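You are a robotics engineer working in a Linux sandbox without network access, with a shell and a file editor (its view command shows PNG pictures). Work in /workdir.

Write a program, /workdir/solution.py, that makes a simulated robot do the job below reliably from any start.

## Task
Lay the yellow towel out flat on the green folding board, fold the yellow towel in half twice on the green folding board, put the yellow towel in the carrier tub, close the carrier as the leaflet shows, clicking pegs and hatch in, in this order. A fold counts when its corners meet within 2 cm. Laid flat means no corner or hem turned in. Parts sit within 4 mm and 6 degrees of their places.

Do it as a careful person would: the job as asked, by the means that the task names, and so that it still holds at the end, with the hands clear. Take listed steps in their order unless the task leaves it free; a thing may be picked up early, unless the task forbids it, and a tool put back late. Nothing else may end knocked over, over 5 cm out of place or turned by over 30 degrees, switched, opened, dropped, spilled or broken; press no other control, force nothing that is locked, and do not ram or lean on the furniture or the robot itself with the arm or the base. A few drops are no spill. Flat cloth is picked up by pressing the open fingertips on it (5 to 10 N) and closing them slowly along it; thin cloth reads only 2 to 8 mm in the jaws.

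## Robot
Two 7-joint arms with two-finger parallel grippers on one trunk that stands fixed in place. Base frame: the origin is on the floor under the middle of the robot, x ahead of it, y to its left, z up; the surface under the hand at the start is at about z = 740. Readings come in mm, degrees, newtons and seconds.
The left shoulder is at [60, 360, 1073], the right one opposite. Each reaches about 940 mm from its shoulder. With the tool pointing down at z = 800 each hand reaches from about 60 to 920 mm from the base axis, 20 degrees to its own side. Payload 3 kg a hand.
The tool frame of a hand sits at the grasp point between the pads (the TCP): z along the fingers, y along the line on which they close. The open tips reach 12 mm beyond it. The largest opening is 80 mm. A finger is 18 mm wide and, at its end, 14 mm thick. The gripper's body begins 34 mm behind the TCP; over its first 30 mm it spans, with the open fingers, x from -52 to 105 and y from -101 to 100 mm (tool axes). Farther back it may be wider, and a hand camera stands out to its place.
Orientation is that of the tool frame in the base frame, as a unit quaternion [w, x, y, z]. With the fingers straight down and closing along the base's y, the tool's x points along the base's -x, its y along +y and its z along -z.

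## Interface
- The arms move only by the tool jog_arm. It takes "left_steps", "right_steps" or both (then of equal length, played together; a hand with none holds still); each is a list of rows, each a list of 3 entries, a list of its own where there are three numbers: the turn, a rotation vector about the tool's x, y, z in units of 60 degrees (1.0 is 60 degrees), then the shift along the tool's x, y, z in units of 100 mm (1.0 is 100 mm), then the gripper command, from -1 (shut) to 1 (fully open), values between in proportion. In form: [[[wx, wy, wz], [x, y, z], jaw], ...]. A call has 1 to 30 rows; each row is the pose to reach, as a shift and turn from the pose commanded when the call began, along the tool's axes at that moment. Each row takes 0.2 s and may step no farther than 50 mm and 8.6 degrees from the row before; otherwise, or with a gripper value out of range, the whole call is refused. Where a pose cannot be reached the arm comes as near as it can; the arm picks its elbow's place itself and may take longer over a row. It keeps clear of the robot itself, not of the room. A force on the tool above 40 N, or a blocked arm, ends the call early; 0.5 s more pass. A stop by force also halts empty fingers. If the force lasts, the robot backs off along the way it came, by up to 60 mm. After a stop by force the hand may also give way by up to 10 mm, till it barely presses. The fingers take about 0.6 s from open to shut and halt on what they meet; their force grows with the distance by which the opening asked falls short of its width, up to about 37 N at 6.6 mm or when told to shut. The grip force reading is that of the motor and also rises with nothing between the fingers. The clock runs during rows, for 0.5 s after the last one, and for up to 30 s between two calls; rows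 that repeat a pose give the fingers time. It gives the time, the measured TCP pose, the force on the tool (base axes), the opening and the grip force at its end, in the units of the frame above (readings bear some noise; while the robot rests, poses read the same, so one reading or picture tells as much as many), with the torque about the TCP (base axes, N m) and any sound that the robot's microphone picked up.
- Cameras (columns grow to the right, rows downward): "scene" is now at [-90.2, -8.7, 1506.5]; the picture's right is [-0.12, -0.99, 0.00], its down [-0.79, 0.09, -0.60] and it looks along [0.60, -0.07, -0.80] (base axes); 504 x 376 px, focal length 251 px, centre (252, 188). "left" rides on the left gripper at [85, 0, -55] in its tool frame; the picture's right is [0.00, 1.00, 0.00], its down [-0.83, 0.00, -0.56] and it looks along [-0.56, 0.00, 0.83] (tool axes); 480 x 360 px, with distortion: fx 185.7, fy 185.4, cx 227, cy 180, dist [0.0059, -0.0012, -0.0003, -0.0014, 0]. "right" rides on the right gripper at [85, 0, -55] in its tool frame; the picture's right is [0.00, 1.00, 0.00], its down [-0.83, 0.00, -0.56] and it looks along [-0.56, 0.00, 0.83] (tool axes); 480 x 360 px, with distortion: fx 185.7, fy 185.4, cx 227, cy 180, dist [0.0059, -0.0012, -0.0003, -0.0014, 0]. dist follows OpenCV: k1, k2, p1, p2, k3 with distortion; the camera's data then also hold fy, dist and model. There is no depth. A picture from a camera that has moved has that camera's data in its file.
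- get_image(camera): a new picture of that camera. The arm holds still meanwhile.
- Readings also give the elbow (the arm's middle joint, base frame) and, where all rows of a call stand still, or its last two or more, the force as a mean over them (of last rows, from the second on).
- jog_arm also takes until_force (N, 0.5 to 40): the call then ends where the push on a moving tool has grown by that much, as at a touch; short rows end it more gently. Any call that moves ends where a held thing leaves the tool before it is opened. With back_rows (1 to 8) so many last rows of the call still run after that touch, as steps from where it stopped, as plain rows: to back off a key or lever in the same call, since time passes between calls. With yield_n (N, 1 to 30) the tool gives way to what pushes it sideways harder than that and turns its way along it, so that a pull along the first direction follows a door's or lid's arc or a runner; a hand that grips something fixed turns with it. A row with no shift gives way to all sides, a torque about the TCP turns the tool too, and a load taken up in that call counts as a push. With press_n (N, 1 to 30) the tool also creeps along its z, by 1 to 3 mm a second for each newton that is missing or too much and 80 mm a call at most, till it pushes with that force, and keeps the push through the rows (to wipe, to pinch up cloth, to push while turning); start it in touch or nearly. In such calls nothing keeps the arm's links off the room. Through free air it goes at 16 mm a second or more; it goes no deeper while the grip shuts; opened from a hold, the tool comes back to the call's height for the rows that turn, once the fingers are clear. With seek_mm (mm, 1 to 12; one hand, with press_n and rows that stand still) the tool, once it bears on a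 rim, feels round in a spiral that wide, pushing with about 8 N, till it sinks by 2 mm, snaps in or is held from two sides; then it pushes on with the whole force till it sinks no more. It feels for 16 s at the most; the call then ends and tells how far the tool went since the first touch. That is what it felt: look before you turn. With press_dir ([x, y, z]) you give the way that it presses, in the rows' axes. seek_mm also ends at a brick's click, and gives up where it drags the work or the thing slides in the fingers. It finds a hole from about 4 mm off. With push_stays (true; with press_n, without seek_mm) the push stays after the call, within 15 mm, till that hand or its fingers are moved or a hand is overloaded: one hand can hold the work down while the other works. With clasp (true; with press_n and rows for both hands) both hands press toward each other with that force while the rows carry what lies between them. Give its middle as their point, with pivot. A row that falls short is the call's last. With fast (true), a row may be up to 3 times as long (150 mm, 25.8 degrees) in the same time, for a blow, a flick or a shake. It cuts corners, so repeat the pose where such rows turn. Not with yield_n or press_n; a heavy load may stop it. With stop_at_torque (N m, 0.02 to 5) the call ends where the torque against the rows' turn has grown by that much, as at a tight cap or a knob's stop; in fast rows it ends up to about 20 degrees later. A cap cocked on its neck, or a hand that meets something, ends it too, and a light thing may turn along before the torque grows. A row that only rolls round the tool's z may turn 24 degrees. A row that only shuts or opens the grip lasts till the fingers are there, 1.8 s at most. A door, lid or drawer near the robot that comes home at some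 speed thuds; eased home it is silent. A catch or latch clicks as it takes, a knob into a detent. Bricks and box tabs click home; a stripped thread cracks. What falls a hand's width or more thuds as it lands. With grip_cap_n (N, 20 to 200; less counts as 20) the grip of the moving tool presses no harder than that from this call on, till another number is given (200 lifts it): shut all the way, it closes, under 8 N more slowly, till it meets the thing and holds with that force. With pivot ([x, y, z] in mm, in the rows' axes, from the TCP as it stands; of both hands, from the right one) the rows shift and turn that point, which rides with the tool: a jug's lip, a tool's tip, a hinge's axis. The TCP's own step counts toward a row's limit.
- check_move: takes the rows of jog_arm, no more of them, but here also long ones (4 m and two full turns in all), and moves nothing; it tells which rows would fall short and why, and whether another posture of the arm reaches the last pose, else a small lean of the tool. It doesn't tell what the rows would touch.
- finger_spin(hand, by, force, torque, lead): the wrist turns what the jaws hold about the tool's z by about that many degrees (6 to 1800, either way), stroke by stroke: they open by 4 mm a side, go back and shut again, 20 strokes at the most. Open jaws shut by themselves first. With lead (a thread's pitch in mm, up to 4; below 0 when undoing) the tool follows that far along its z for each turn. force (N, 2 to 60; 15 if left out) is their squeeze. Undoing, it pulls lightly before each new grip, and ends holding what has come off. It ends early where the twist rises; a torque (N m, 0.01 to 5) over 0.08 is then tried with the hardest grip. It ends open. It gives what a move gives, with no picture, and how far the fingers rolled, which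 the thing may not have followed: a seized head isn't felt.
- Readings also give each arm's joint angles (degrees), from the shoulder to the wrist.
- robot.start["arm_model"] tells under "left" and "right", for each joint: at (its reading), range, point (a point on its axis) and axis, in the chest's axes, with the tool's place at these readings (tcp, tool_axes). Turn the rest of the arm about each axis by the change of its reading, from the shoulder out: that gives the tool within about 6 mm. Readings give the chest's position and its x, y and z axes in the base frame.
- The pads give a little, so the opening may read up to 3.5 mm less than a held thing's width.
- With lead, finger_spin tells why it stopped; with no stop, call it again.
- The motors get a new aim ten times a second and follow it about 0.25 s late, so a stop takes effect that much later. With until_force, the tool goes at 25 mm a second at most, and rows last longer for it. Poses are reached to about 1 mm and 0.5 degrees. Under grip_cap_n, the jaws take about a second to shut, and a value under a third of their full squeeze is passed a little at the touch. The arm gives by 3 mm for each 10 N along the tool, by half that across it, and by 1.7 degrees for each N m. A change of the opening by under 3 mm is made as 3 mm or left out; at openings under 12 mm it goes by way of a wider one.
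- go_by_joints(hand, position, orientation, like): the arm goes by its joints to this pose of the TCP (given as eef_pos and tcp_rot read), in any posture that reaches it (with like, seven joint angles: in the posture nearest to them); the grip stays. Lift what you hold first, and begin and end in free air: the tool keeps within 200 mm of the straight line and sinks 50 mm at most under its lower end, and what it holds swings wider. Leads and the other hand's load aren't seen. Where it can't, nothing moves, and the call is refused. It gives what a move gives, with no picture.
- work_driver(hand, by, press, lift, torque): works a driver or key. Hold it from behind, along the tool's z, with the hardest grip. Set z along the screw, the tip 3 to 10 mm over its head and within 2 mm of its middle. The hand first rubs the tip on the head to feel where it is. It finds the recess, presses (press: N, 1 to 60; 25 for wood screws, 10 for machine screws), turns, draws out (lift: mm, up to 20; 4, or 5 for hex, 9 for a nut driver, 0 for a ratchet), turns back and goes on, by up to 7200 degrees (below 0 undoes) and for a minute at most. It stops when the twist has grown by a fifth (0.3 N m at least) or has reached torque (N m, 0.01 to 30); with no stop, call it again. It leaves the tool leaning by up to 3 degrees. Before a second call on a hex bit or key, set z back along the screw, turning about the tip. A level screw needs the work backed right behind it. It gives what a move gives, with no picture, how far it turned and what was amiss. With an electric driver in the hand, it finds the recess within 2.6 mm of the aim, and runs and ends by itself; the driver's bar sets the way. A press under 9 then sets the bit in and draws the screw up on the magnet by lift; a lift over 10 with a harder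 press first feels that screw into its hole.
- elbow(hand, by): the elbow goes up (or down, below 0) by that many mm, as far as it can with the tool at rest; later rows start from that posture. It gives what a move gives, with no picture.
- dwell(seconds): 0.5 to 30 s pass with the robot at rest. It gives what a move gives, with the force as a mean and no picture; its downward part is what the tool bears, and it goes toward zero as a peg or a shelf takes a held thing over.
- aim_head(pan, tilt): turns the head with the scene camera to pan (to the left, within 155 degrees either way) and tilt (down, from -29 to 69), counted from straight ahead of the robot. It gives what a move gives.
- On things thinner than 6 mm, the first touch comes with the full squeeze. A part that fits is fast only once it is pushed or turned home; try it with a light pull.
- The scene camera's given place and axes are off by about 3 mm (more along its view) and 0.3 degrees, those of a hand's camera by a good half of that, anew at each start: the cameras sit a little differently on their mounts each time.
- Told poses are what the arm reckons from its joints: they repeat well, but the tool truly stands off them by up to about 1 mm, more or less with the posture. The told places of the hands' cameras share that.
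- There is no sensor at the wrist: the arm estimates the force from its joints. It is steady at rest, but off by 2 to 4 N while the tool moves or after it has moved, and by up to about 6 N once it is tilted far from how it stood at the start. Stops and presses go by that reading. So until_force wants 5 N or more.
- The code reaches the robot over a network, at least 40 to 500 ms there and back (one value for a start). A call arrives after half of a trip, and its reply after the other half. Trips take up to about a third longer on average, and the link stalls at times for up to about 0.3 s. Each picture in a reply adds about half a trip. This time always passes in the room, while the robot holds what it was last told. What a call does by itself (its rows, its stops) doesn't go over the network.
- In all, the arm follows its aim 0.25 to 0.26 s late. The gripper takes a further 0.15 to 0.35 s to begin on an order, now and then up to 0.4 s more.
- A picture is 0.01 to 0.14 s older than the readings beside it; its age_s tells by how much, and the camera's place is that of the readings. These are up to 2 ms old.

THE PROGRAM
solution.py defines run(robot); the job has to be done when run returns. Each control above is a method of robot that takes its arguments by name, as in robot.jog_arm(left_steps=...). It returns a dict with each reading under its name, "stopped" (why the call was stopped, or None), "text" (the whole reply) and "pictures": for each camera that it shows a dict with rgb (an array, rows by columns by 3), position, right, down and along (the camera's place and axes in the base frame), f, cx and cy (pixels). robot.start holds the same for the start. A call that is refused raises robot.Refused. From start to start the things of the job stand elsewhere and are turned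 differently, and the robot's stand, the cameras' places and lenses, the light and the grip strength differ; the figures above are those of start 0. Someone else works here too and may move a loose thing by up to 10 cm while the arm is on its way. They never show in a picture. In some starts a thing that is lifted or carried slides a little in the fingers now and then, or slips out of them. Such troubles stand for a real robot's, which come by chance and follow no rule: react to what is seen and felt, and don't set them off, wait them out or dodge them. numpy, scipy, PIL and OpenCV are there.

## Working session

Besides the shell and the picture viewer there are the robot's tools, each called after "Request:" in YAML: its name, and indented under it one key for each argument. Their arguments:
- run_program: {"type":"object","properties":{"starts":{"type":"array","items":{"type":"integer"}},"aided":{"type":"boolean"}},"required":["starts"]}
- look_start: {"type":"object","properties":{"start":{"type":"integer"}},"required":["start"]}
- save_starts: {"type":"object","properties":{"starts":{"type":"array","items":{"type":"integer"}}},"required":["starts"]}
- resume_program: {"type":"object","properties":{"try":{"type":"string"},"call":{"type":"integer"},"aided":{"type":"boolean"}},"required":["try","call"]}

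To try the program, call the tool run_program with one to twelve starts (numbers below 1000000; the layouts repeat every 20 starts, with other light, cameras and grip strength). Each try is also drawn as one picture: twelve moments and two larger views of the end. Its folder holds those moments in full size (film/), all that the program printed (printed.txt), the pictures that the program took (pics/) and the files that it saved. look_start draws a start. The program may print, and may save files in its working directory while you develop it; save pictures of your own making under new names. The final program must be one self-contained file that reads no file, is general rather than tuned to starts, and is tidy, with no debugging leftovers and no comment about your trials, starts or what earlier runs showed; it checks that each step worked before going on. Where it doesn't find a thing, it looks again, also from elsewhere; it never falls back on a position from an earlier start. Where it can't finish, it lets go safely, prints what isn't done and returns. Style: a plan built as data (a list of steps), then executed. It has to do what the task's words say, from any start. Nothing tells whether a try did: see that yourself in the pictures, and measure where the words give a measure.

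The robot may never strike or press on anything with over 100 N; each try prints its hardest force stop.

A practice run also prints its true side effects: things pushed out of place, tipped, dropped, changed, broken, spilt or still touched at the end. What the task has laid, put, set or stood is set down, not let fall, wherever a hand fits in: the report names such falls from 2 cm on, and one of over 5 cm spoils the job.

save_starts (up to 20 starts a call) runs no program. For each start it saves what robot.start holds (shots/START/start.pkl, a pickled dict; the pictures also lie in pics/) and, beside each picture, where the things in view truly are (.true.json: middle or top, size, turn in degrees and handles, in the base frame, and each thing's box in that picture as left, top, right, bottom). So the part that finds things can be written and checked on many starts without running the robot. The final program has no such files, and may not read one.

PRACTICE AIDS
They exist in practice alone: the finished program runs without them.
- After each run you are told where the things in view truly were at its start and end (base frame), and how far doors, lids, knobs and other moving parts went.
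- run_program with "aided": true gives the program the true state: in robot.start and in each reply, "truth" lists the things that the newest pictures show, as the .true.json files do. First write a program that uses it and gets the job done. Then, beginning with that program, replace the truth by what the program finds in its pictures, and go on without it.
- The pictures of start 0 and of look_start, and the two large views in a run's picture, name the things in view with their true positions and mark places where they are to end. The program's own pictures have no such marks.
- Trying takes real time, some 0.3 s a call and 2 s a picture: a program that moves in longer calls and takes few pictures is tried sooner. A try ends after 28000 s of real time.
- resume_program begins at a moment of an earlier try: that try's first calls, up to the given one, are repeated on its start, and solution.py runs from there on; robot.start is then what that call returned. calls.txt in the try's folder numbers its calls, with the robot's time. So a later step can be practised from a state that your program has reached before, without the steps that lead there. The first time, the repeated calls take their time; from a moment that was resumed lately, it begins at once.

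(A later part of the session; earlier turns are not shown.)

```bash
cd /workdir/dev; cat p2_camera.py; head -5 ../runs/035_start40/log.txt | cut -c1-200; cat lg.sh
```

```text
# ---------------------------------------------------------------- pictures

class Picture:
    """One picture with its camera, white-balanced, and with the hand's own parts masked."""

    def __init__(self, raw, white=None, hand=None, opening=OPEN):
        self.position = np.array(raw['position'], float)
        self.axes = unit([raw['right'], raw['down'], raw['along']])
        self.lens = np.array([[raw['f'], 0, raw['cx']], [0, raw.get('fy', raw['f']), raw['cy']], [0, 0, 1]], float)
        self.distortion = np.array(raw.get('dist', np.zeros(5)), float)
        self.hand, self.opening = hand, opening
        self.rgb = np.asarray(raw['rgb'], np.float32) + 4
        self.seen = np.ones(self.rgb.shape[:2], bool)
        self.white = self.table_tint() if white is None else white
        self.rgb /= self.white.astype(np.float32)
        self.light = self.rgb.mean(2)
        soft = np.log(cv2.GaussianBlur(self.rgb, (0, 0), 0.7))
        self.chroma = np.dstack([soft[..., 0] - soft[..., 1], soft[..., 2] - soft[..., 1]])

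    def project(self, points):
        local = (np.asarray(points, float) - self.position) @ self.axes.T
        x, y = np.moveaxis(np.clip(local[..., :2] / np.maximum(local[..., 2:], 1), -3, 3), -1, 0)
        k1, k2, p1, p2, _ = self.distortion
        square = x * x + y * y
        radial = 1 + square * (k1 + square * k2)
        bent = np.stack([x * radial + 2 * p1 * x * y + p2 * (square + 2 * x * x),
                         y * radial + 2 * p2 * x * y + p1 * (square + 2 * y * y)], -1)
        return bent * np.diag(self.lens)[:2] + self.lens[:2, 2]

    def rays(self, pixels):
        flat = cv2.undistortPoints(np.asarray(pixels, float).reshape(-1, 1, 2), self.lens, self.distortion)[:, 0]
        return flat @ self.axes[:2] + self.axes[2]

    def on_level(self, pixels, z):
        rays = self.rays(pixels)
        return self.position + rays * (z - self.position[2]) / np.minimum(rays[:, 2:], -1e-3)

    def sample(self, layer, points):
        """A layer's values at a two-dimensional array of points; NaN where they are not seen."""
        pixels = self.project(points).astype(np.float32)
        return cv2.remap(np.where(self.seen, layer, np.nan).astype(np.float32), pixels[..., 0], pixels[..., 1],
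                         cv2.INTER_LINEAR, borderValue=np.nan)

    def table_tint(self):
        """The colour cast, from the grey table."""
        spots = lattice(np.arange(300, 860, 8), np.arange(-560, 560, 8), [TABLE])[None]
        colours = np.stack([self.sample(self.rgb[..., band], spots)[0] for band in range(3)], 1)
        colours = colours[(colours.min(1) > 50) & (colours.max(1) < 256)]
        tints, tint = np.log(colours / colours[:, 1:2]), np.zeros(3)
        for radius in (0.45, 0.25, 0.12, 0.07):
            near = tints[np.linalg.norm(tints - tint, axis=1) < radius]
            tint = np.median(near, 0) if len(near) else tint
        return np.exp(tint)

    def colour(self, name):
        """How fully each pixel has one of the things' colours: 0 for grey and other hues, about 1 for it."""
        sample = np.array(COLOURS[name])
        along = self.chroma @ sample / (sample @ sample)
        across = np.abs(self.chroma @ [-sample[1], sample[0]]) / (sample @ sample)
        return np.where(across < 0.1 + 0.28 * along, along, 0).clip(0, None)

    def mix(self, *weights):
        return self.rgb @ np.array(weights, np.float32)

    def cover_up(self, points, grow):
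        """The pixels within the outline of some points."""
        mask = np.zeros(self.seen.shape, np.uint8)
        cv2.fillConvexPoly(mask, cv2.convexHull(self.project(points).round().astype(np.int32)), 1)
        return cv2.dilate(mask, np.ones((2 * grow + 1,) * 2, np.uint8)) > 0

    def mask_hand(self):
        half = self.opening / 2
        parts = [lattice([-15, 15], [-102, 102], [-34, -50])]
        for side in (-1, 1):
            parts.append(lattice([-9, 9], side * (half + np.array([0, 14])), [-6, TIP]))
            parts.append(np.vstack([lattice([-10, 10], side * (half + np.array([6, 15])), [-3]),
                                    lattice([-12, 12], side * (half + np.array([8, 27])), [-24, -34])]))
        for part in parts:
            self.seen &= ~self.cover_up(carry(self.hand, part), 3)

    def place_by_pads(self):
        """Where in the tool frame the camera sits, by the two black finger pads; None if they are unclear."""
        system, target = np.zeros((3, 3)), np.zeros(3)
        for side in (-1, 1):
            pad = np.array(PAD_MIDDLE) * [1, side, 1] + [0, side * self.opening / 2, 0]
            u, v = self.project(carry(self.hand, pad)).round().astype(int)
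            patch = self.light[v - 36:v + 37, u - 30:u + 31]
            black = np.median(patch[30:43, 24:37])
            _, labels = cv2.connectedComponents((patch < black + 22).astype(np.uint8))
            blob = cv2.morphologyEx((labels == labels[36, 30]).astype(np.uint8), cv2.MORPH_CLOSE, np.ones((7, 7)))
            rim = cv2.dilate(blob, np.ones((7, 7))) > cv2.dilate(blob, np.ones((5, 5)))
            if not 900 < blob.sum() < 1500 or np.percentile(patch[rim], 10) < black + 32:
                return None
            around = cv2.blur(patch * rim, (13, 13)) / np.maximum(cv2.blur(rim.astype(np.float32), (13, 13)), 1e-3)
            weight = np.clip((around - patch) / np.maximum(around - black, 1), 0, 1) * cv2.dilate(blob, np.ones((5, 5)))
            moments = cv2.moments(np.maximum(weight, cv2.erode(blob, np.ones((5, 5)))).astype(np.float32))
            middle = [u - 30 + moments['m10'] / moments['m00'], v - 36 + moments['m01'] / moments['m00']]
            ray = unit(self.rays(middle)[0] @ self.hand[:3, :3])
            system += np.eye(3) - np.outer(ray, ray)
            target += pad - ray * (ray @ pad)
        return np.linalg.solve(system, target)

    def patches(self, mask, z, lengths, widths):
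        """Patches of a mask laid on a level, within ranges of size, as frames with x along them; largest first."""
        count, labels = cv2.connectedComponents((mask & self.seen).astype(np.uint8))
        found = []
        for label in 1 + np.flatnonzero(np.bincount(labels.ravel(), minlength=count)[1:] >= 4):
            points = self.on_level(np.argwhere(labels == label)[:, ::-1], z)
            (x, y), (length, width), yaw = cv2.minAreaRect(points[:, :2].astype(np.float32))
            if length < width:
                length, width, yaw = width, length, yaw + 90
            pixel = np.linalg.norm([x, y, z] - self.position) / self.lens[0, 0]
            if (lengths[0] < length + pixel < lengths[1] and widths[0] < width + pixel < widths[1]
                    and 230 < x < 1100 and abs(y) < 750):
                found.append((len(points) * pixel ** 2, level(x, y, z, wrap(yaw, 180))))
        return [pose for _, pose in sorted(found, key=lambda patch: -patch[0])]


def rectangle(half_x, half_y, z, pitch, middle=(0, 0), corner=0.0, outward=1):
    """Points along a rectangle's sides, each with its normal: rows of x, y, z, nx, ny, nz."""
    rows = []
    for normal, depth, half in ((X, half_x, half_y), (-X, half_x, half_y), (Y, half_y, half_x), (-Y, half_y, half_x)):
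        count = max(int(2 * (half - corner) / pitch), 1)
        for along in ((np.arange(count) + 0.5) / count * 2 - 1) * max(half - corner, 0):
            rows.append([*(normal * depth + np.cross(Z, normal) * along + [*middle, z]), *(outward * normal)])
    return np.array(rows)


def circle(x, radius, z, count, outward=1):
    normals = np.array([toward(angle) for angle in np.arange(count) * 360 / count])
    return np.hstack([normals * radius + [x, 0, z], outward * normals])


def fit_edges(picture, layer, edges, pose, reaches, free=(0, 1, 5), wall=0.0):
    """Move a pose till the model's edges lie where the layer falls most steeply along their normals.

    free picks from the shifts along and the turns about the base's axes. Where a wall of that height faces
    the camera, its foot counts as the edge. Gives the pose and the share of the edges in view that agree.
    """
    agree = 0.0
    for reach in reaches:
        points, normals = carry(pose, edges[:, :3]), edges[:, 3:] @ pose[:3, :3].T
        points -= np.outer(((points - picture.position) * normals).sum(1) < 0, wall * pose[:3, 2])
        sight = points - picture.position
        pixel = np.median(sight @ picture.axes[2]) / picture.lens[0, 0]
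        steps = np.arange(-reach - pixel, reach + 1.2 * pixel, pixel / 3)
        profiles = picture.sample(layer, points[:, None] + steps[None, :, None] * normals[:, None])
        used = np.isfinite(profiles).all(1)
        if used.sum() < max(8, len(edges) / 10):
            return pose, 0.0
        points, normals, sight = points[used], normals[used], sight[used]
        fall = profiles[used, :-4] - profiles[used, 4:]
        strength = fall.max(1)
        near = np.abs(np.arange(fall.shape[1]) - fall.argmax(1)[:, None]) <= 6
        peak = np.clip(fall - strength[:, None] / 2, 0, None) * near + 1e-9
        offsets = peak @ steps[2:-2] / peak.sum(1)
        weights = np.clip(strength / max(np.percentile(strength, 70), 1e-6), 0.02, 1)
        lean = normals - np.outer((normals * sight).sum(1) / (sight @ pose[:3, 2]), pose[:3, 2])
        effect = np.hstack([lean, np.cross(points - pose[:3, 3], lean) / 100])[:, list(free)]
        change, miss = np.zeros(len(free)), offsets
        for width in np.geomspace(reach, 0.6 * pixel, 6):
            trust = weights / (1 + (miss / width) ** 2) ** 2
            change = np.linalg.solve(effect.T * trust @ effect + 0.02 * np.eye(len(free)), effect.T * trust @ offsets)
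            miss = offsets - effect @ change
        twist = np.zeros(6)
        twist[list(free)] = change
        pose = frame(pose[:3, 3] + twist[:3], Rotation.from_rotvec(twist[3:] / 100).as_matrix() @ pose[:3, :3])
        agree = float(np.mean((np.abs(miss) < pixel) & (weights > 0.25)))
    return pose, agree


def fit_shape(picture, mask, profile, place, guesses, steps):
    """Fit a turned body, given as (z, radius) along its axis, to a soft mask.

    place makes its pose from some numbers, which are tried from each guess. Gives the pose and the overlap.
    """
    ring = np.array([toward(angle) for angle in range(0, 360, 18)])
    rings = np.array([ring * radius + z * Z for z, radius in profile])
    pixels = np.vstack([picture.project(carry(place(guess), rings)).reshape(-1, 2) for guess in guesses])
    slack = 4 + 0.15 * np.ptp(pixels, axis=0).max()
    low, high = (pixels.min(0) - slack).astype(int), (pixels.max(0) + slack).astype(int)
    if (high - low).max() > 400:
        return place(guesses[0]), 0.0
    seen, observed = (cv2.warpAffine(layer.astype(np.float32), np.hstack([np.eye(2), -low[:, None]]), (high - low).tolist())
                      for layer in (picture.seen, mask * picture.seen))
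    seen = seen > 0
    if not observed.any():
        return place(guesses[0]), 0.0
    zoom = int(np.clip(200 / (high - low).max(), 2, 6))

    def draw(numbers):
        outline = ((picture.project(carry(place(numbers), rings)) - low + 0.5) * zoom - 0.5) * 16
        canvas = np.zeros(np.array(seen.shape) * zoom, np.uint8)
        for pair in zip(outline, outline[1:]):
            cv2.fillConvexPoly(canvas, cv2.convexHull(np.vstack(pair).astype(np.int32)), 255, shift=4)
        small = cv2.resize(canvas, seen.shape[::-1], interpolation=cv2.INTER_AREA).astype(np.float32)
        return cv2.GaussianBlur(small / 255, (0, 0), 1.0)

    def misfit(numbers):
        return float((np.abs(draw(numbers) - observed) ** 2)[seen].sum())

    def descend(numbers, scale, rounds):
        simplex = np.vstack([numbers, numbers + np.diag(steps) * scale])
        result = minimize(misfit, numbers, method='Nelder-Mead', options={'initial_simplex': simplex, 'maxfev': rounds})
        return result.fun, result.x

    starts = sorted((np.array(guess, float) for guess in guesses), key=misfit)[:3]
    _, best = min((descend(start, 1, 40) for start in starts), key=lambda result: result[0])
    _, best = descend(best, 0.3, 90)
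    drawn = draw(best)
    shown = (drawn * seen).sum() / max(drawn.sum(), 1)
    near = seen & (cv2.dilate(drawn, np.ones((2 * int(slack / 2) + 1,) * 2)) > 0.3)
    overlap = np.minimum(drawn, observed)[near].sum() / max(np.maximum(drawn, observed)[near].sum(), 1)
    return place(best), float(overlap * shown ** 0.4)


[274.2,529.5,907.1] [-88.,-8.2,34.1,155.1,-149.9,-27.9,-79.7] [2.6]
#2 go_by_joints REFUSED it found no way there; nothing moved
NO far from cover
#3 t416 go_ l [541.3,248.6,1040.5] F [-2,2,3] op 18.9 g 44 J [29,-16,-14,150,74,17,30]  
OK leg 0 of 2 [ 541.  249. 1041.] [ 0.52 -0.48 -0.7 ]
#!/bin/bash
# lg.sh RUN [pattern]: the non-motion lines of the logs
for d in /workdir/runs/$1*; do echo "== $(basename $d)"; grep -v -e '^#' $d/log.txt | grep -v -e "${2:-^THING}" | cut -c1-${3:-220}; done
```

```bash
cd /workdir; grep -n -e '==' -e TROUBLE -e PLAN -e CORR -e LACK -e CHECK -e PUSH -e STOW -e '|' runs/034_start42/log.txt | cut -c1-220 | tail -40
```

```text
1:== find the things 0
10:== lay the towel out flat on the board 8
67:== fold the towel in half 51
80:    | stopped in row 10 (right hand): the held thing left the tool; the commanded pose is now the measured one
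91:== bring the corners of the first fold together 65
124:== make room for the second fold 87
133:CORR cover [0.1,-0.1,0.] 0.1 94.7
148:== fold the towel in half again 109
166:== bring the corners of the second fold together 123
175:== put the towel in the tub 128
188:STOW [-0.6,0.8,0.] 189.0 [515.7,371.6,953.] [664.1,471.7,777.] left [0.,0.,-100.]
198:== see that the towel lies in the tub 145
206:== set the cover on the tub 150
212:PLAN cover direct 0.0 best 0.0 left home take z [0,-3,-10] 0.0 put z [0,-3,-10] 0.0 w 14 40
216:PLAN cover direct 0.0 best 0.0 left home take z [0,-3,-10] 0.0 put z [0,-3,-10] 0.0 w 14 40
219:CORR cover [1.6,0.,0.] 0.1 89.0
230:    | stopped in row 19 (left hand): the force on the tool changed by as much as was asked; the commanded pose now lies on the row's line, as far along as the tool got
231:LACK [-0.1,0.4,-0.1] [-2.2,0.3,-2.8] [8.,-18.,-8.]
237:CHECK cover [0.5,0.1,0.] 99.1 
238:== click the near peg in 175
242:PLAN peg near direct inf best 3.4 left [635.7,506.6,876.] take z [0,0,-10] 0.0 put z [-2,0,-10] 0.0 w 35 53
247:CORR peg near [-0.2,-0.7,0.] 0.1 86.3
252:TROUBLE Trouble('the peg near is not in the jaws as it should be') 
256:== click the near peg in 189
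266:PLAN peg near direct inf best inf left home
267:TROUBLE Trouble('there is no way to take the peg near to its place') 
269:== click the near peg in 199
274:PLAN peg near direct inf best inf left home
275:TROUBLE Trouble('there is no way to take the peg near to its place') 
277:== click the near peg in 204
282:PLAN peg near direct inf best inf left home
283:TROUBLE Trouble('there is no way to take the peg near to its place') 
```

```bash
cd /workdir; grep -n -e '==' -e TROUBLE -e PLAN -e CORR -e LACK -e CHECK -e PUSH -e STOW -e '|' -e TRUE4 runs/034_start45/log.txt | cut -c1-220 | tail -70; cat dev/sv.py
```

```text
1:== find the things 0
10:== lay the towel out flat on the board 8
59:== fold the towel in half 45
72:    | stopped in row 2 (right hand): the held thing left the tool; the commanded pose is now the measured one
83:== bring the corners of the first fold together 59
116:== make room for the second fold 81
121:== fold the towel in half again 85
139:== bring the corners of the second fold together 99
146:   TRUE4 BL [515,243,759] TL [-4,-1,11] TR [0,0,15] BR [-2,-10,20] GAP 10.2
162:   TRUE4 BL [515,243,759] TL [-3,3,11] TR [0,2,15] BR [-4,-4,20] GAP 7.2
164:== put the towel in the tub 117
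171:   TRUE4 BL [515,243,759] TL [-3,3,11] TR [0,2,15] BR [-4,-4,20] GAP 7.2
177:STOW [-0.6,0.8,0.] 185.8 [518.9,369.2,949.8] [660.2,473.7,777.] left [0.,0.,-100.]
181:   TRUE4 BL [523,429,813] TL [12,-39,184] TR [11,-48,206] BR [11,-48,213] GAP 49.2
187:== see that the towel lies in the tub 134
195:== set the cover on the tub 139
201:PLAN cover direct inf best 1.5 right [587.3,137.4,756.] take z [0,0,-10] 0.0 put z [0,0,-10] 0.0 w 14 40
204:CORR cover [0.3,0.5,0.] 0.0 95.2
219:PLAN cover direct 0.0 best 0.0 left home take z [0,0,-10] 0.0 put z [0,0,-10] 0.0 w 14 40
223:PLAN cover direct 0.0 best 0.0 left home take z [0,0,-10] 0.0 put z [0,0,-10] 0.0 w 14 40
226:CORR cover [0.1,0.5,0.] 0.2 94.5
237:    | stopped in row 15 (left hand): the force on the tool changed by as much as was asked; the commanded pose now lies on the row's line, as far along as the tool got
238:LACK [0.6,0.1,7.8] [-1.6,-0.8,-2.1] [4.,-20.,-11.]
240:    | the left tool went since the first touch: [-6.5, 2.7, -0.9]
241:PUSH 12 {'seek_mm': 7} [-5.9,2.6,-0.7]
247:CHECK cover [-6.,2.3,0.] 97.4 
254:CHECK cover [-9.2,0.9,0.] 53.0 
255:TROUBLE Trouble('the cover is not in its place') 
256:== set the cover on the tub 187
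259:PLAN cover direct 0.0 best 0.0 left home take z [0,0,-10] 0.0 put z [0,0,-10] 0.0 w 14 40
262:PLAN cover direct 0.0 best 0.0 left home take z [0,0,-10] 0.0 put z [0,0,-10] 0.0 w 14 40
265:CORR cover [0.,0.5,0.] 0.0 94.2
275:    | stopped in row 15 (left hand): the force on the tool changed by as much as was asked; the commanded pose now lies on the row's line, as far along as the tool got
276:LACK [0.2,0.1,8.4] [-0.1,0.1,-1.6] [6.,-3.,5.]
278:    | the left tool went since the first touch: [-7.1, -3.7, -9.5]
279:    | stopped in row 2 (left hand): it sank and bears again, or is held from two sides; the commanded pose is now the measured one
280:PUSH 12 {'seek_mm': 7} [-7.,-3.5,-1.]
286:CHECK cover [-6.9,-3.5,0.] 98.2 
293:CHECK cover [6.,1.3,0.] 55.3 
294:TROUBLE Trouble('the cover is not in its place') 
295:== set the cover on the tub 214
298:PLAN cover direct 0.0 best 0.0 left home take z [0,0,-10] 0.0 put z [0,0,-10] 0.0 w 14 40
301:PLAN cover direct 0.0 best 0.0 left home take z [0,0,-10] 0.0 put z [0,0,-10] 0.0 w 14 40
304:CORR cover [-0.5,0.5,0.] 0.0 95.1
314:    | stopped in row 14 (left hand): the force on the tool changed by as much as was asked; the commanded pose now lies on the row's line, as far along as the tool got
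315:LACK [0.9,-0.,9.6] [-1.9,-0.1,0.8] [-1.,-25.,0.]
317:    | the left tool went since the first touch: [-1.6, -0.3, -5.5]
318:    | stopped in row 2 (left hand): it sank and bears again, or is held from two sides; the commanded pose is now the measured one
319:PUSH 12 {'seek_mm': 7} [-0.6,-0.3,3.8]
325:CHECK cover [1.4,-1.1,0.] 88.5 
326:== click the near peg in 235
340:PLAN peg near direct inf best 3.2 left [513.4,505.8,876.] take z [0,0,-10] 0.0 put z [0,0,-10] 0.0 w 20.0 40.0
345:CORR peg near [-0.7,0.9,0.] 0.9 89.4
355:    | stopped in row 14 (left hand): the force on the tool changed by as much as was asked; the commanded pose now lies on the row's line, as far along as the tool got
358:    | heard: thud
360:    | heard: thud
382:PLAN peg near direct inf best 7.6 right [512.5,347.8,876.] take z [1,3,-10] 2.7 put z [5,0,-9] 1.1 w 35 53
388:CORR peg near [-0.,-1.6,0.] 2.4 92.5
407:    | stopped in row 14 (right hand): the force on the tool changed by as much as was asked; the commanded pose now lies on the row's line, as far along as the tool got
410:    | heard: thud
443:TROUBLE Trouble('not to be seen: peg near') 
444:== click the near peg in 337
473:TROUBLE Trouble('not to be seen: peg near') 
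474:== click the near peg in 365
503:TROUBLE Trouble('not to be seen: peg near') 
504:== click the near peg in 393
533:TROUBLE Trouble('not to be seen: peg near') 
#!/usr/bin/env python3
"""sv.py cols scale run:shot ... -> v/a.png; hand pictures flipped"""
import sys, glob; sys.path.insert(0,'/workdir/dev')
import cv2, numpy as np, ds, vt
ims=[]
for a in sys.argv[3:]:
    r,ns=a.split(':')
    d=glob.glob(f'/workdir/runs/{r}')[0]; fs=sorted(glob.glob(d+'/shot*.pkl'))
    for n in ns.split(','):
        f=fs[int(n[1:])] if n[0]=='i' else f'{d}/shot{int(n):03d}.pkl'
        s=ds.shot(f); im=s['pic']['rgb']
        if s['cam']!='scene': im=im[::-1,::-1]
        im=cv2.resize(np.ascontiguousarray(im),None,fx=float(sys.argv[2]),fy=float(sys.argv[2]),interpolation=cv2.INTER_CUBIC)
        cv2.putText(im,f[-7:-4],(4,16),0,0.55,(255,0,0),2); ims.append(im)
vt.save('a',ims,int(sys.argv[1]))
```

```bash
cd /workdir; sed -n 170,260p runs/034_start45/log.txt | cut -c1-200; ls runs/034_start45 | head -80 | tr '\n' ' '
```

```text
SHAPE [[510,244],[502,71],[636,72],[638,254]] len [173,134,182,128] blunt [1.4,1.5,1.4,1.2] hid 0.0 area 24.1
   TRUE4 BL [515,243,759] TL [-3,3,11] TR [0,2,15] BR [-4,-4,20] GAP 7.2
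#123 t268 go_ l [529.2,223.1,902.9] F [-1,-2,1] op 80.0 g 0 J [18,6,-1,140,0,34,-32]  
#124 t270 jog l [528.2,223.5,818.1] F [-2,0,0] op 80.0 g 0 J [17,18,-1,139,1,23,-32]  
#125 t271 jog l [528.4,223.1,773.1] F [-2,-2,5] op 79.8 g 0 J [17,25,-1,138,1,17,-32]  
#126 t273 jog l [528.6,223.2,773.5] F [-2,0,5] op 79.8 g 0 J [17,25,-1,138,1,17,-32]  {'press_n': 5}
#127 t279 jog l [529.2,223.8,773.5] F [1,-1,5] op 9.0 g 31 J [17,25,0,138,0,16,-32]  {'press_n': 5}
STOW [-0.6,0.8,0.] 185.8 [518.9,369.2,949.8] [660.2,473.7,777.] left [0.,0.,-100.]
#128 t284 jog l [601.9,114.9,1027.4] F [0,0,1] op 8.7 g 30 J [22,10,3,112,-1,58,-23]  
#129 t288 jog l [519.2,369.2,1009.3] F [1,-2,0] op 7.6 g 27 J [9,-11,-10,140,-2,50,-134]  
#130 picture scene
   TRUE4 BL [523,429,813] TL [12,-39,184] TR [11,-48,206] BR [11,-48,213] GAP 49.2
SHIFT [0.,-0.]
#131 t290 jog l [518.8,369.1,949.3] F [-2,-2,3] op 7.6 g 27 J [10,-4,-11,144,-1,41,-135]  
#132 t294 jog l [659.7,473.4,777.4] F [-2,-2,2] op 7.6 g 27 J [-1,38,-9,112,11,31,-153]  
#133 t297 jog l [659.6,473.2,776.8] F [-2,-2,2] op 59.6 g 0 J [-1,38,-9,112,11,31,-153]  
#134 t299 jog l [659.6,474.1,846.6] F [0,-1,0] op 59.6 g 0 J [1,30,-12,114,10,38,-152]  
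== see that the towel lies in the tub 134
#135 t300 jog l [659.8,473.8,846.8] F [1,0,1] op 79.6 g 0 J [1,30,-12,114,10,38,-152]  
#136 t301 jog l [660.1,473.5,914.1] F [-2,-1,0] op 79.6 g 0 J [2,22,-13,114,7,45,-150]  
#137 t305 go_ l [653.2,427.5,896.7] F [-1,-1,1] op 79.6 g 0 J [-2,30,-5,100,0,68,-6]  
#138 t306 jog l [651.7,427.5,880.5] F [-3,0,2] op 79.6 g 0 J [-2,31,-5,101,0,66,-6]  
#139 picture left
SHAPE [[494,396],[527,315],[701,357],[701,484]] len [88,179,127,224] blunt [2.5,1.7,1.4,1.3] hid 0.0 area 23.4
   TRUE1 [[678,485],[687,470],[691,483],[593,390]]
== set the cover on the tub 139
#140 t308 jog l [651.3,427.4,913.6] F [-2,-1,0] op 79.6 g 0 J [-2,28,-5,100,0,69,-6]  
#141 t311 go_ l [159.5,959.2,1080.1] F [0,-2,1] op 79.6 g 0 J [-75,10,-6,104,1,66,-1]  
#142 t312 jog r [160.7,-959.8,1080.2] F [-2,2,-2] op 80.0 g 0 J [-73,10,-8,104,2,66,-2]  
#143 t316 go_ r [653.6,-296.4,949.2] F [-1,2,0] op 80.0 g 0 J [8,38,-4,79,5,98,4]  
#144 picture right
PLAN cover direct inf best 1.5 right [587.3,137.4,756.] take z [0,0,-10] 0.0 put z [0,0,-10] 0.0 w 14 40
#145 t319 go_ r [613.8,-296.3,907.2] F [0,-1,0] op 80.0 g 0 J [11,15,-5,126,2,40,2]  
#146 picture right
CORR cover [0.3,0.5,0.] 0.0 95.2
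#147 t321 jog r [614.6,-295.1,907.3] F [-1,2,1] op 40.0 g 0 J [11,15,-4,125,2,40,1]  
#148 t324 jog r [614.1,-293.3,867.6] F [0,1,-1] op 40.0 g 0 J [11,20,-4,126,2,35,2]  {'until_force': 12}
#149 t325 jog r [614.5,-295.4,841.6] F [0,1,0] op 40.0 g 0 J [11,23,-4,126,3,32,1]  {'until_force': 10}
#150 t327 jog r [614.5,-295.4,841.8] F [0,1,0] op 13.8 g 33 J [11,23,-4,126,3,32,1]  
#151 t329 jog r [614.3,-294.8,887.7] F [-1,0,-5] op 13.8 g 32 J [11,17,-4,126,2,37,1]  
#152 t330 jog r [613.8,-294.3,921.1] F [1,0,-5] op 13.8 g 33 J [11,13,-4,125,2,42,2]  
#153 t333 go_ r [587.1,137.2,915.1] F [-3,0,-2] op 13.8 g 33 J [38,41,7,82,-5,58,-89]  
#154 t334 jog r [587.5,137.8,898.7] F [0,1,-4] op 13.8 g 32 J [38,42,7,82,-6,56,-89]  
#155 t337 jog r [587.6,137.8,858.1] F [1,2,-1] op 13.8 g 33 J [38,46,7,82,-6,52,-88]  {'until_force': 7}
#156 t339 jog r [587.6,138.,857.4] F [-2,2,-2] op 39.8 g 0 J [38,46,7,82,-6,52,-89]  
#157 t341 jog r [587.3,136.7,922.6] F [-1,1,-2] op 39.8 g 0 J [37,40,8,82,-6,58,-89]  
#158 t342 jog r [587.2,137.4,922.4] F [-2,1,-2] op 79.8 g 0 J [38,40,8,82,-6,58,-89]  
#159 t346 go_ r [621.7,117.7,966.1] F [0,2,-1] op 79.8 g 0 J [22,57,22,51,13,89,65]  
#160 picture right
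PLAN cover direct 0.0 best 0.0 left home take z [0,0,-10] 0.0 put z [0,0,-10] 0.0 w 14 40
#161 t351 go_ r [159.3,-960.2,1080.8] F [-1,1,1] op 79.8 g 0 J [-70,10,-11,104,2,66,-2]  
#162 t354 go_ l [636.3,428.8,938.6] F [-3,-1,3] op 79.6 g 0 J [-2,35,-4,85,-1,93,-6]  
#163 picture left
PLAN cover direct 0.0 best 0.0 left home take z [0,0,-10] 0.0 put z [0,0,-10] 0.0 w 14 40
#164 t357 go_ l [586.8,138.3,922.5] F [0,-1,2] op 79.6 g 0 J [25,15,-3,122,1,43,-23]  
#165 picture left
CORR cover [0.1,0.5,0.] 0.2 94.5
#166 t359 jog l [586.9,138.5,923.1] F [-1,-2,2] op 39.6 g 0 J [25,15,-3,122,1,43,-23]  
#167 t361 jog l [587.6,138.3,884.4] F [-1,-1,-1] op 39.6 g 0 J [25,20,-2,122,1,38,-23]  {'until_force': 12}
#168 t363 jog l [587.6,138.3,858.3] F [-1,1,2] op 39.6 g 0 J [25,23,-2,123,1,35,-23]  {'until_force': 10}
#169 t364 jog l [587.3,138.1,858.3] F [-2,1,2] op 13.8 g 33 J [25,23,-2,123,2,35,-23]  
#170 t366 jog l [586.7,138.4,902.6] F [0,0,0] op 13.8 g 33 J [25,17,-2,123,1,40,-22]  
#171 t368 jog l [588.4,136.9,937.1] F [-1,-1,-3] op 13.8 g 33 J [25,14,-2,122,0,44,-22]  
#172 t371 go_ l [598.4,427.4,943.1] F [-1,-1,-4] op 13.8 g 34 J [7,9,-14,128,3,43,80]  
#173 t372 jog l [597.9,427.5,926.3] F [0,0,0] op 13.8 g 33 J [3,11,-10,128,3,41,82]  
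#174 picture left
#175 t376 jog l [598.7,427.4,902.8] F [-2,-1,-2] op 13.8 g 33 J [3,14,-10,128,3,38,81]  {'until_force': 7}
    | stopped in row 15 (left hand): the force on the tool changed by as much as was asked; the commanded pose now lies on the row's line, as far along as the tool got
LACK [0.6,0.1,7.8] [-1.6,-0.8,-2.1] [4.,-20.,-11.]
#176 t393 jog l [592.2,429.9,894.3] F [-4,-9,6] op 13.8 g 33 J [3,14,-10,130,4,36,80]  {'press_n': 12, 'press_dir': [0.002846768917278888, -0.00564359452021955, 0.9999800226742646], 'seek_mm': 7}
    | the left tool went since the first touch: [-6.5, 2.7, -0.9]
PUSH 12 {'seek_mm': 7} [-5.9,2.6,-0.7]
#177 t396 jog l [592.3,430.,894.4] F [-2,-2,1] op 39.8 g 0 J [3,14,-10,130,4,36,80]  
#178 t398 jog l [591.5,433.5,956.] F [-1,-1,1] op 39.8 g 0 J [3,7,-11,128,2,45,81]  
#179 t399 jog l [591.6,433.4,956.2] F [-1,-1,1] op 79.8 g 0 J [3,7,-11,128,2,45,81]  
#180 t402 go_ l [637.5,427.2,1002.6] F [-3,0,2] op 79.8 g 0 J [-3,32,-3,81,-2,101,-6]  
#181 picture left
CHECK cover [-6.,2.3,0.] 97.4 
#182 t403 go_ l [637.8,426.8,938.8] F [-3,-2,3] op 79.8 g 0 J [-3,36,-3,84,-2,94,-6]  
#183 picture left
#184 t406 go_ l [160.2,959.7,1080.4] F [1,-3,0] op 79.8 g 0 J [-73,10,-8,104,1,66,-2]  
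#185 picture scene
#186 t410 go_ l [635.6,439.7,938.8] F [-3,1,1] op 79.8 g 0 J [-3,36,-4,85,-2,93,-7]  
#187 picture left
CHECK cover [-9.2,0.9,0.] 53.0 
TROUBLE Trouble('the cover is not in its place') 
== set the cover on the tub 187
#188 t412 go_ l [631.4,429.4,1001.8] F [-4,-1,1] op 79.8 g 0 J [-3,31,-4,83,-2,100,-6]  
#189 picture left
PLAN cover direct 0.0 best 0.0 left home take z [0,0,-10] 0.0 put z [0,0,-10] 0.0 w 14 40
#190 t414 go_ l [641.5,428.5,938.4] F [-2,-2,3] op 79.8 g 0 J [-3,36,-4,83,-1,94,-6]  
calls.txt film film.png log.txt pics printed.txt shot003.pkl shot005.pkl shot008.pkl shot011.pkl shot025.pkl shot034.pkl shot045.pkl shot065.pkl shot081.pkl shot085.pkl shot095.pkl shot104.pkl shot117.pkl shot119.pkl shot122.pkl shot130.pkl shot139.pkl shot144.pkl shot146.pkl shot160.pkl shot163.pkl shot165.pkl shot174.pkl shot181.pkl shot183.pkl shot185.pkl shot187.pkl shot189.pkl shot191.pkl shot193.pkl shot201.pkl shot208.pkl shot210.pkl shot212.pkl shot214.pkl shot216.pkl shot218.pkl shot220.pkl shot228.pkl shot235.pkl shot237.pkl shot239.pkl shot242.pkl shot245.pkl shot248.pkl shot252.pkl shot266.pkl shot268.pkl shot270.pkl shot273.pkl shot276.pkl shot279.pkl shot282.pkl shot285.pkl shot290.pkl shot309.pkl shot311.pkl shot313.pkl shot317.pkl shot320.pkl shot323.pkl shot326.pkl shot331.pkl shot334.pkl shot337.pkl shot340.pkl shot342.pkl shot344.pkl shot347.pkl shot350.pkl shot353.pkl shot356.pkl shot359.pkl shot362.pkl 
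```

```bash
cd /workdir; sed -n 326,415p runs/034_start45/log.txt | cut -c1-200
```

```text
== click the near peg in 235
#236 t498 go_ l [159.6,960.,1080.] F [-1,-3,1] op 79.8 g 0 J [-72,10,-9,104,2,66,-1]  
#237 picture scene
#238 t501 go_ l [548.6,229.5,1045.6] F [-1,-1,0] op 79.8 g 0 J [12,2,1,118,3,74,13]  
#239 picture left
#240 t505 go_ l [159.9,959.5,1079.4] F [0,-1,3] op 79.8 g 0 J [-70,10,-11,104,2,66,-2]  
#241 t509 go_ r [548.6,-229.7,1046.2] F [-1,2,0] op 79.8 g 0 J [10,2,4,117,3,74,13] like [19, 2, -5, 117, 4, 74, 12] 
#242 picture right
#243 t512 go_ r [159.4,-960.,1080.1] F [-1,2,0] op 79.8 g 0 J [-74,10,-7,104,2,66,-2]  
#244 t515 go_ l [679.7,365.,1045.3] F [-1,0,2] op 79.8 g 0 J [2,21,-1,91,-7,80,-26]  
#245 picture left
#246 t518 go_ l [819.3,421.6,912.3] F [-2,-2,1] op 79.8 g 0 J [-1,59,0,50,-15,81,-58]  
#247 t519 jog l [819.2,421.2,844.6] F [-1,0,2] op 79.8 g 0 J [-1,63,0,52,-15,74,-55]  
#248 picture left
PLAN peg near direct inf best 3.2 left [513.4,505.8,876.] take z [0,0,-10] 0.0 put z [0,0,-10] 0.0 w 20.0 40.0
#249 t522 jog l [820.3,421.1,912.3] F [-2,0,1] op 79.8 g 0 J [-1,59,0,49,-15,81,-57]  
#250 t524 go_ l [814.7,431.7,903.1] F [-3,-2,1] op 79.8 g 0 J [-7,49,3,69,-3,62,-62]  
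#251 t525 jog l [816.3,431.6,819.8] F [0,-2,0] op 79.8 g 0 J [-7,57,3,68,-3,55,-62]  
#252 picture left
CORR peg near [-0.7,0.9,0.] 0.9 89.4
#253 t527 jog l [814.,432.6,817.4] F [-2,-2,1] op 39.8 g 0 J [-7,56,3,69,-3,55,-62]  
#254 t529 jog l [813.9,432.1,779.1] F [-3,-1,2] op 39.8 g 0 J [-7,60,3,68,-3,52,-63]  {'until_force': 12}
#255 t531 jog l [815.5,432.6,756.8] F [-2,0,8] op 39.8 g 0 J [-8,64,3,64,-3,52,-63]  {'until_force': 10}
#256 t532 jog l [815.3,432.7,756.9] F [1,0,7] op 18.9 g 34 J [-8,64,3,64,-3,52,-63]  
#257 t534 jog l [813.7,432.,795.4] F [-2,-2,-1] op 18.9 g 33 J [-8,58,3,69,-4,52,-63]  
#258 t536 jog l [812.9,431.9,897.] F [-1,-1,1] op 18.9 g 33 J [-8,49,4,71,-3,60,-63]  
#259 t538 go_ l [513.1,506.3,936.5] F [-1,-1,2] op 18.9 g 33 J [-22,0,4,141,0,39,-108]  
#260 t539 jog l [513.6,505.6,919.4] F [0,-2,2] op 18.9 g 33 J [-22,2,4,142,0,36,-108]  
#261 t543 jog l [513.8,505.7,884.7] F [-2,-1,2] op 18.9 g 33 J [-22,7,4,142,-1,31,-107]  {'until_force': 7}
    | stopped in row 14 (left hand): the force on the tool changed by as much as was asked; the commanded pose now lies on the row's line, as far along as the tool got
#262 t544 jog l [513.8,505.7,884.8] F [-2,-1,2] op 39.8 g 0 J [-22,7,4,142,-1,31,-107]  
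#263 t546 jog l [513.2,505.6,949.2] F [-3,-3,1] op 39.8 g 0 J [-22,-2,4,140,0,41,-108]  
    | heard: thud
#264 t548 jog l [513.2,505.4,949.6] F [-3,-2,0] op 79.8 g 0 J [-22,-2,4,140,0,41,-108]  
    | heard: thud
#265 t551 go_ l [525.6,506.,970.2] F [0,-4,2] op 79.8 g 0 J [-18,6,2,124,-5,66,-13]  
#266 picture left
#267 t554 go_ l [159.4,960.5,1079.1] F [0,-2,3] op 79.8 g 0 J [-74,10,-7,104,1,66,-2]  
#268 picture scene
#269 t558 go_ l [548.6,229.3,1045.2] F [-3,-1,1] op 79.8 g 0 J [5,2,9,117,3,74,13] like [19, 2, -5, 117, 4, 74, 12] 
#270 picture left
#271 t562 go_ l [159.6,960.3,1079.2] F [-1,-2,1] op 79.8 g 0 J [-74,10,-7,104,1,66,-1]  
#272 t565 go_ r [548.4,-229.7,1046.] F [0,1,0] op 79.8 g 0 J [9,2,4,117,3,74,13] like [19, 2, -5, 117, 4, 74, 12] 
#273 picture right
#274 t569 go_ r [159.3,-959.8,1080.1] F [-2,2,0] op 79.8 g 0 J [-73,10,-8,104,2,66,-2]  
#275 t572 go_ l [680.1,365.3,1045.] F [-2,0,-1] op 79.8 g 0 J [3,21,-2,91,-6,80,-27]  
#276 picture left
#277 t575 go_ l [159.6,960.1,1080.1] F [0,-3,1] op 79.8 g 0 J [-74,10,-7,104,2,66,-2]  
#278 t579 go_ r [679.4,-365.7,1046.3] F [-2,2,0] op 79.8 g 0 J [3,21,-2,91,-6,80,-27]  
#279 picture right
#280 t583 go_ r [160.9,-960.,1080.3] F [-2,-1,1] op 79.8 g 0 J [-75,10,-6,104,1,66,-1]  
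#281 t588 go_ l [689.2,60.8,1046.7] F [-3,0,2] op 79.8 g 0 J [26,39,-4,63,8,91,22]  
#282 picture left
#283 t592 go_ l [795.2,13.,912.1] F [-1,-1,3] op 79.8 g 0 J [30,61,-17,51,34,66,100]  
#284 t593 jog l [795.7,13.,844.7] F [-2,-2,3] op 79.8 g 0 J [30,66,-15,50,34,61,98]  
#285 picture left
PLAN peg near direct inf best 7.6 right [512.5,347.8,876.] take z [1,3,-10] 2.7 put z [5,0,-9] 1.1 w 35 53
#286 t596 jog l [795.5,12.9,912.3] F [0,-1,4] op 79.8 g 0 J [30,60,-16,51,33,66,100]  
#287 t600 go_ l [159.7,960.3,1079.4] F [-1,-1,0] op 79.8 g 0 J [-74,10,-7,104,2,66,-1]  
#288 t605 go_ r [802.8,-3.4,906.2] F [-2,1,-1] op 79.8 g 0 J [44,64,-40,56,56,63,114]  
#289 t606 jog r [802.5,-2.2,821.] F [0,1,-1] op 79.8 g 0 J [42,72,-36,53,57,57,113]  
#290 picture right
CORR peg near [-0.,-1.6,0.] 2.4 92.5
#291 t608 jog r [802.2,-4.2,819.8] F [-1,1,-2] op 52.9 g 0 J [41,72,-36,52,56,58,111]  
#292 t610 jog r [802.9,-4.6,781.9] F [0,0,-1] op 52.9 g 0 J [40,76,-34,49,57,56,111]  {'until_force': 12}
#293 t612 jog r [802.4,-4.1,755.3] F [-2,-1,-1] op 52.9 g 0 J [38,80,-33,45,56,54,112]  {'until_force': 10}
#294 t613 jog r [802.5,-4.,755.5] F [-2,-1,-1] op 34.3 g 33 J [38,80,-33,45,56,54,112]  
#295 t616 jog r [802.6,-4.2,800.8] F [0,1,0] op 34.3 g 33 J [41,75,-37,49,58,58,111]  
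#296 t617 jog r [801.8,-4.,903.3] F [-1,2,-1] op 34.3 g 33 J [43,64,-39,55,54,63,113]  
#297 go_by_joints REFUSED it found no way there; nothing moved
   refused [509.8,356.8,938.3] [71.,68.,-23.,39.,-4.,63.,66.]
#298 go_by_joints REFUSED it found no way there; nothing moved
   refused [509.8,356.8,955.3] [71.,67.,-23.,37.,-4.,65.,65.]
#299 t619 jog r [802.6,-3.5,936.3] F [-2,2,0] op 34.3 g 32 J [43,62,-39,54,52,66,114]  
#300 go_by_joints REFUSED it found no way there; nothing moved
   refused [509.8,356.8,921.3] [71.,68.,-23.,40.,-3.,61.,66.]
#301 go_by_joints REFUSED it found no way there; nothing moved
   refused [509.8,356.8,972.3] [70.,67.,-23.,35.,-3.,67.,65.]
#302 t623 go_ r [519.5,-299.5,1059.7] F [0,2,-3] op 34.3 g 33 J [10,-14,-2,136,-1,58,8]  
#303 t627 go_ r [509.8,356.9,920.4] F [-2,1,-1] op 33.8 g 33 J [71,68,-21,40,-5,62,67]  
#304 t630 jog r [510.,357.7,887.6] F [-1,1,1] op 33.8 g 32 J [70,72,-21,38,-5,60,68]  {'until_force': 7}
    | stopped in row 14 (right hand): the force on the tool changed by as much as was asked; the commanded pose now lies on the row's line, as far along as the tool got
#305 t632 jog r [510.,357.7,887.6] F [-1,1,0] op 52.4 g 0 J [70,72,-21,38,-5,60,68]  
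#306 t634 jog r [510.3,356.9,951.7] F [-3,1,1] op 52.4 g 0 J [70,68,-21,36,-5,66,66]  
    | heard: thud
#307 t639 go_ r [159.1,-959.8,1079.7] F [-2,2,1] op 52.4 g 0 J [-75,10,-6,104,1,66,-2]  
#308 t642 go_ l [524.6,347.3,969.8] F [-3,-1,4] op 79.8 g 0 J [-5,3,6,128,0,66,2] like [6, 3, -4, 128, 1, 66, 1] 
#309 picture left
#310 t646 go_ l [160.7,960.2,1080.1] F [-2,-1,0] op 79.8 g 0 J [-74,10,-7,104,2,66,-1]  
#311 picture scene
```

```bash
cd /workdir; python3 dev/sv.py 3 1.1 034_start45:122,130,139,181,183,237
```

```text
(no output)
```

View /workdir/v/a.png

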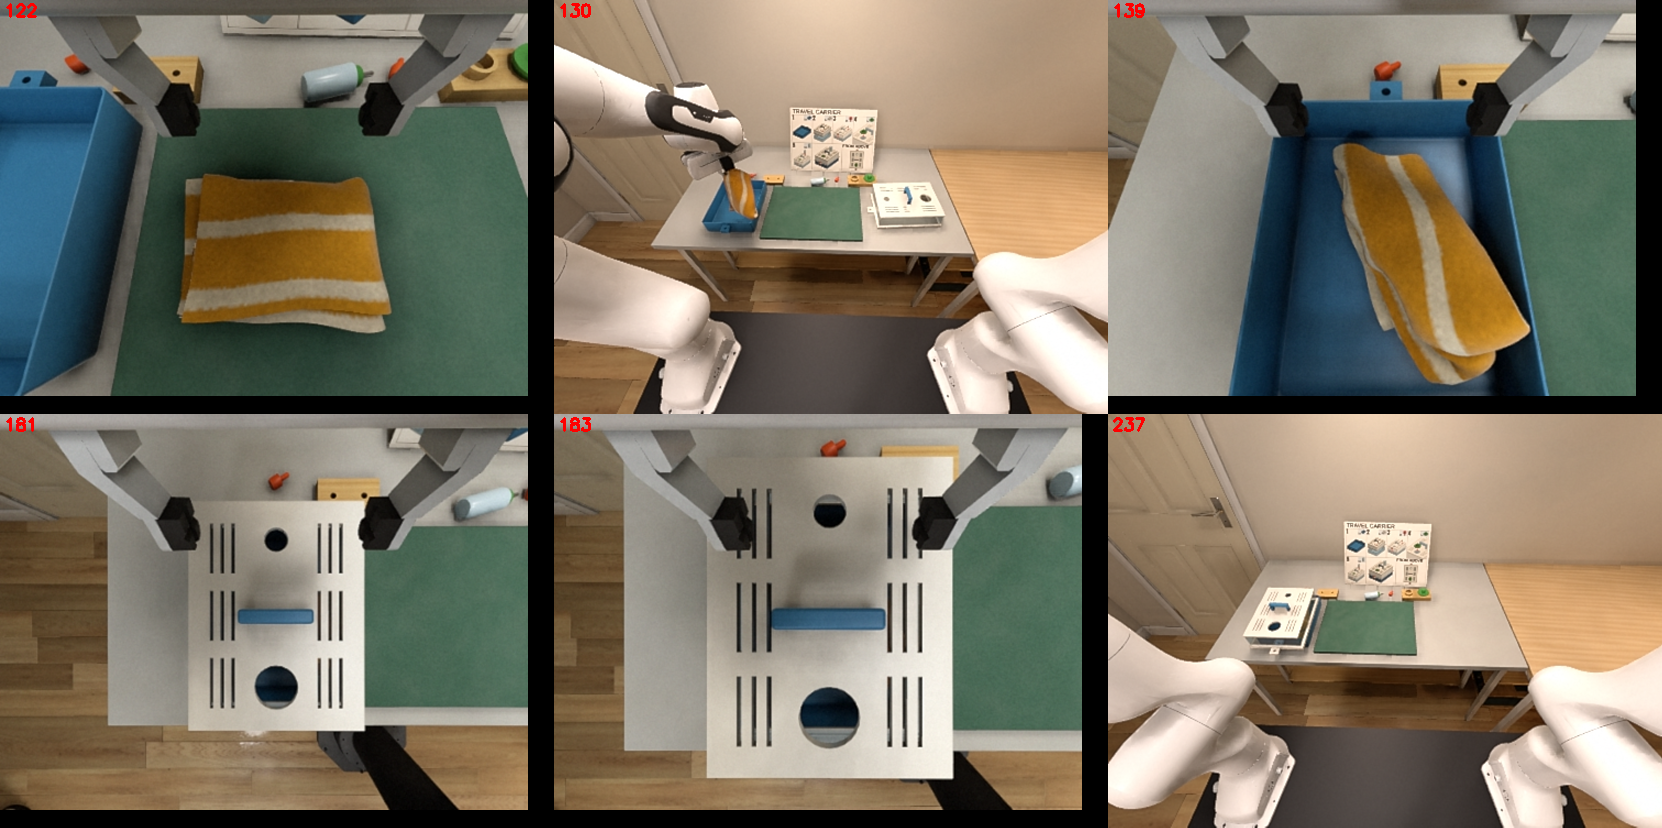

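```bash
cd /workdir; ls runs | sed 's/_start.*//' | sort | uniq -c | tr '\n' ' '; nproc
```

```text
      1 002       1 003       3 004       6 005       4 006       6 007       1 008       1 009       1 010       2 011       2 012      10 013       4 014       6 015       6 016       4 017       3 018       1 019       1 020       1 021       1 022       1 023       4 024       1 025       1 026       1 027       1 028       1 029       1 030       1 031       1 032       6 033      12 034       1 035 2
```

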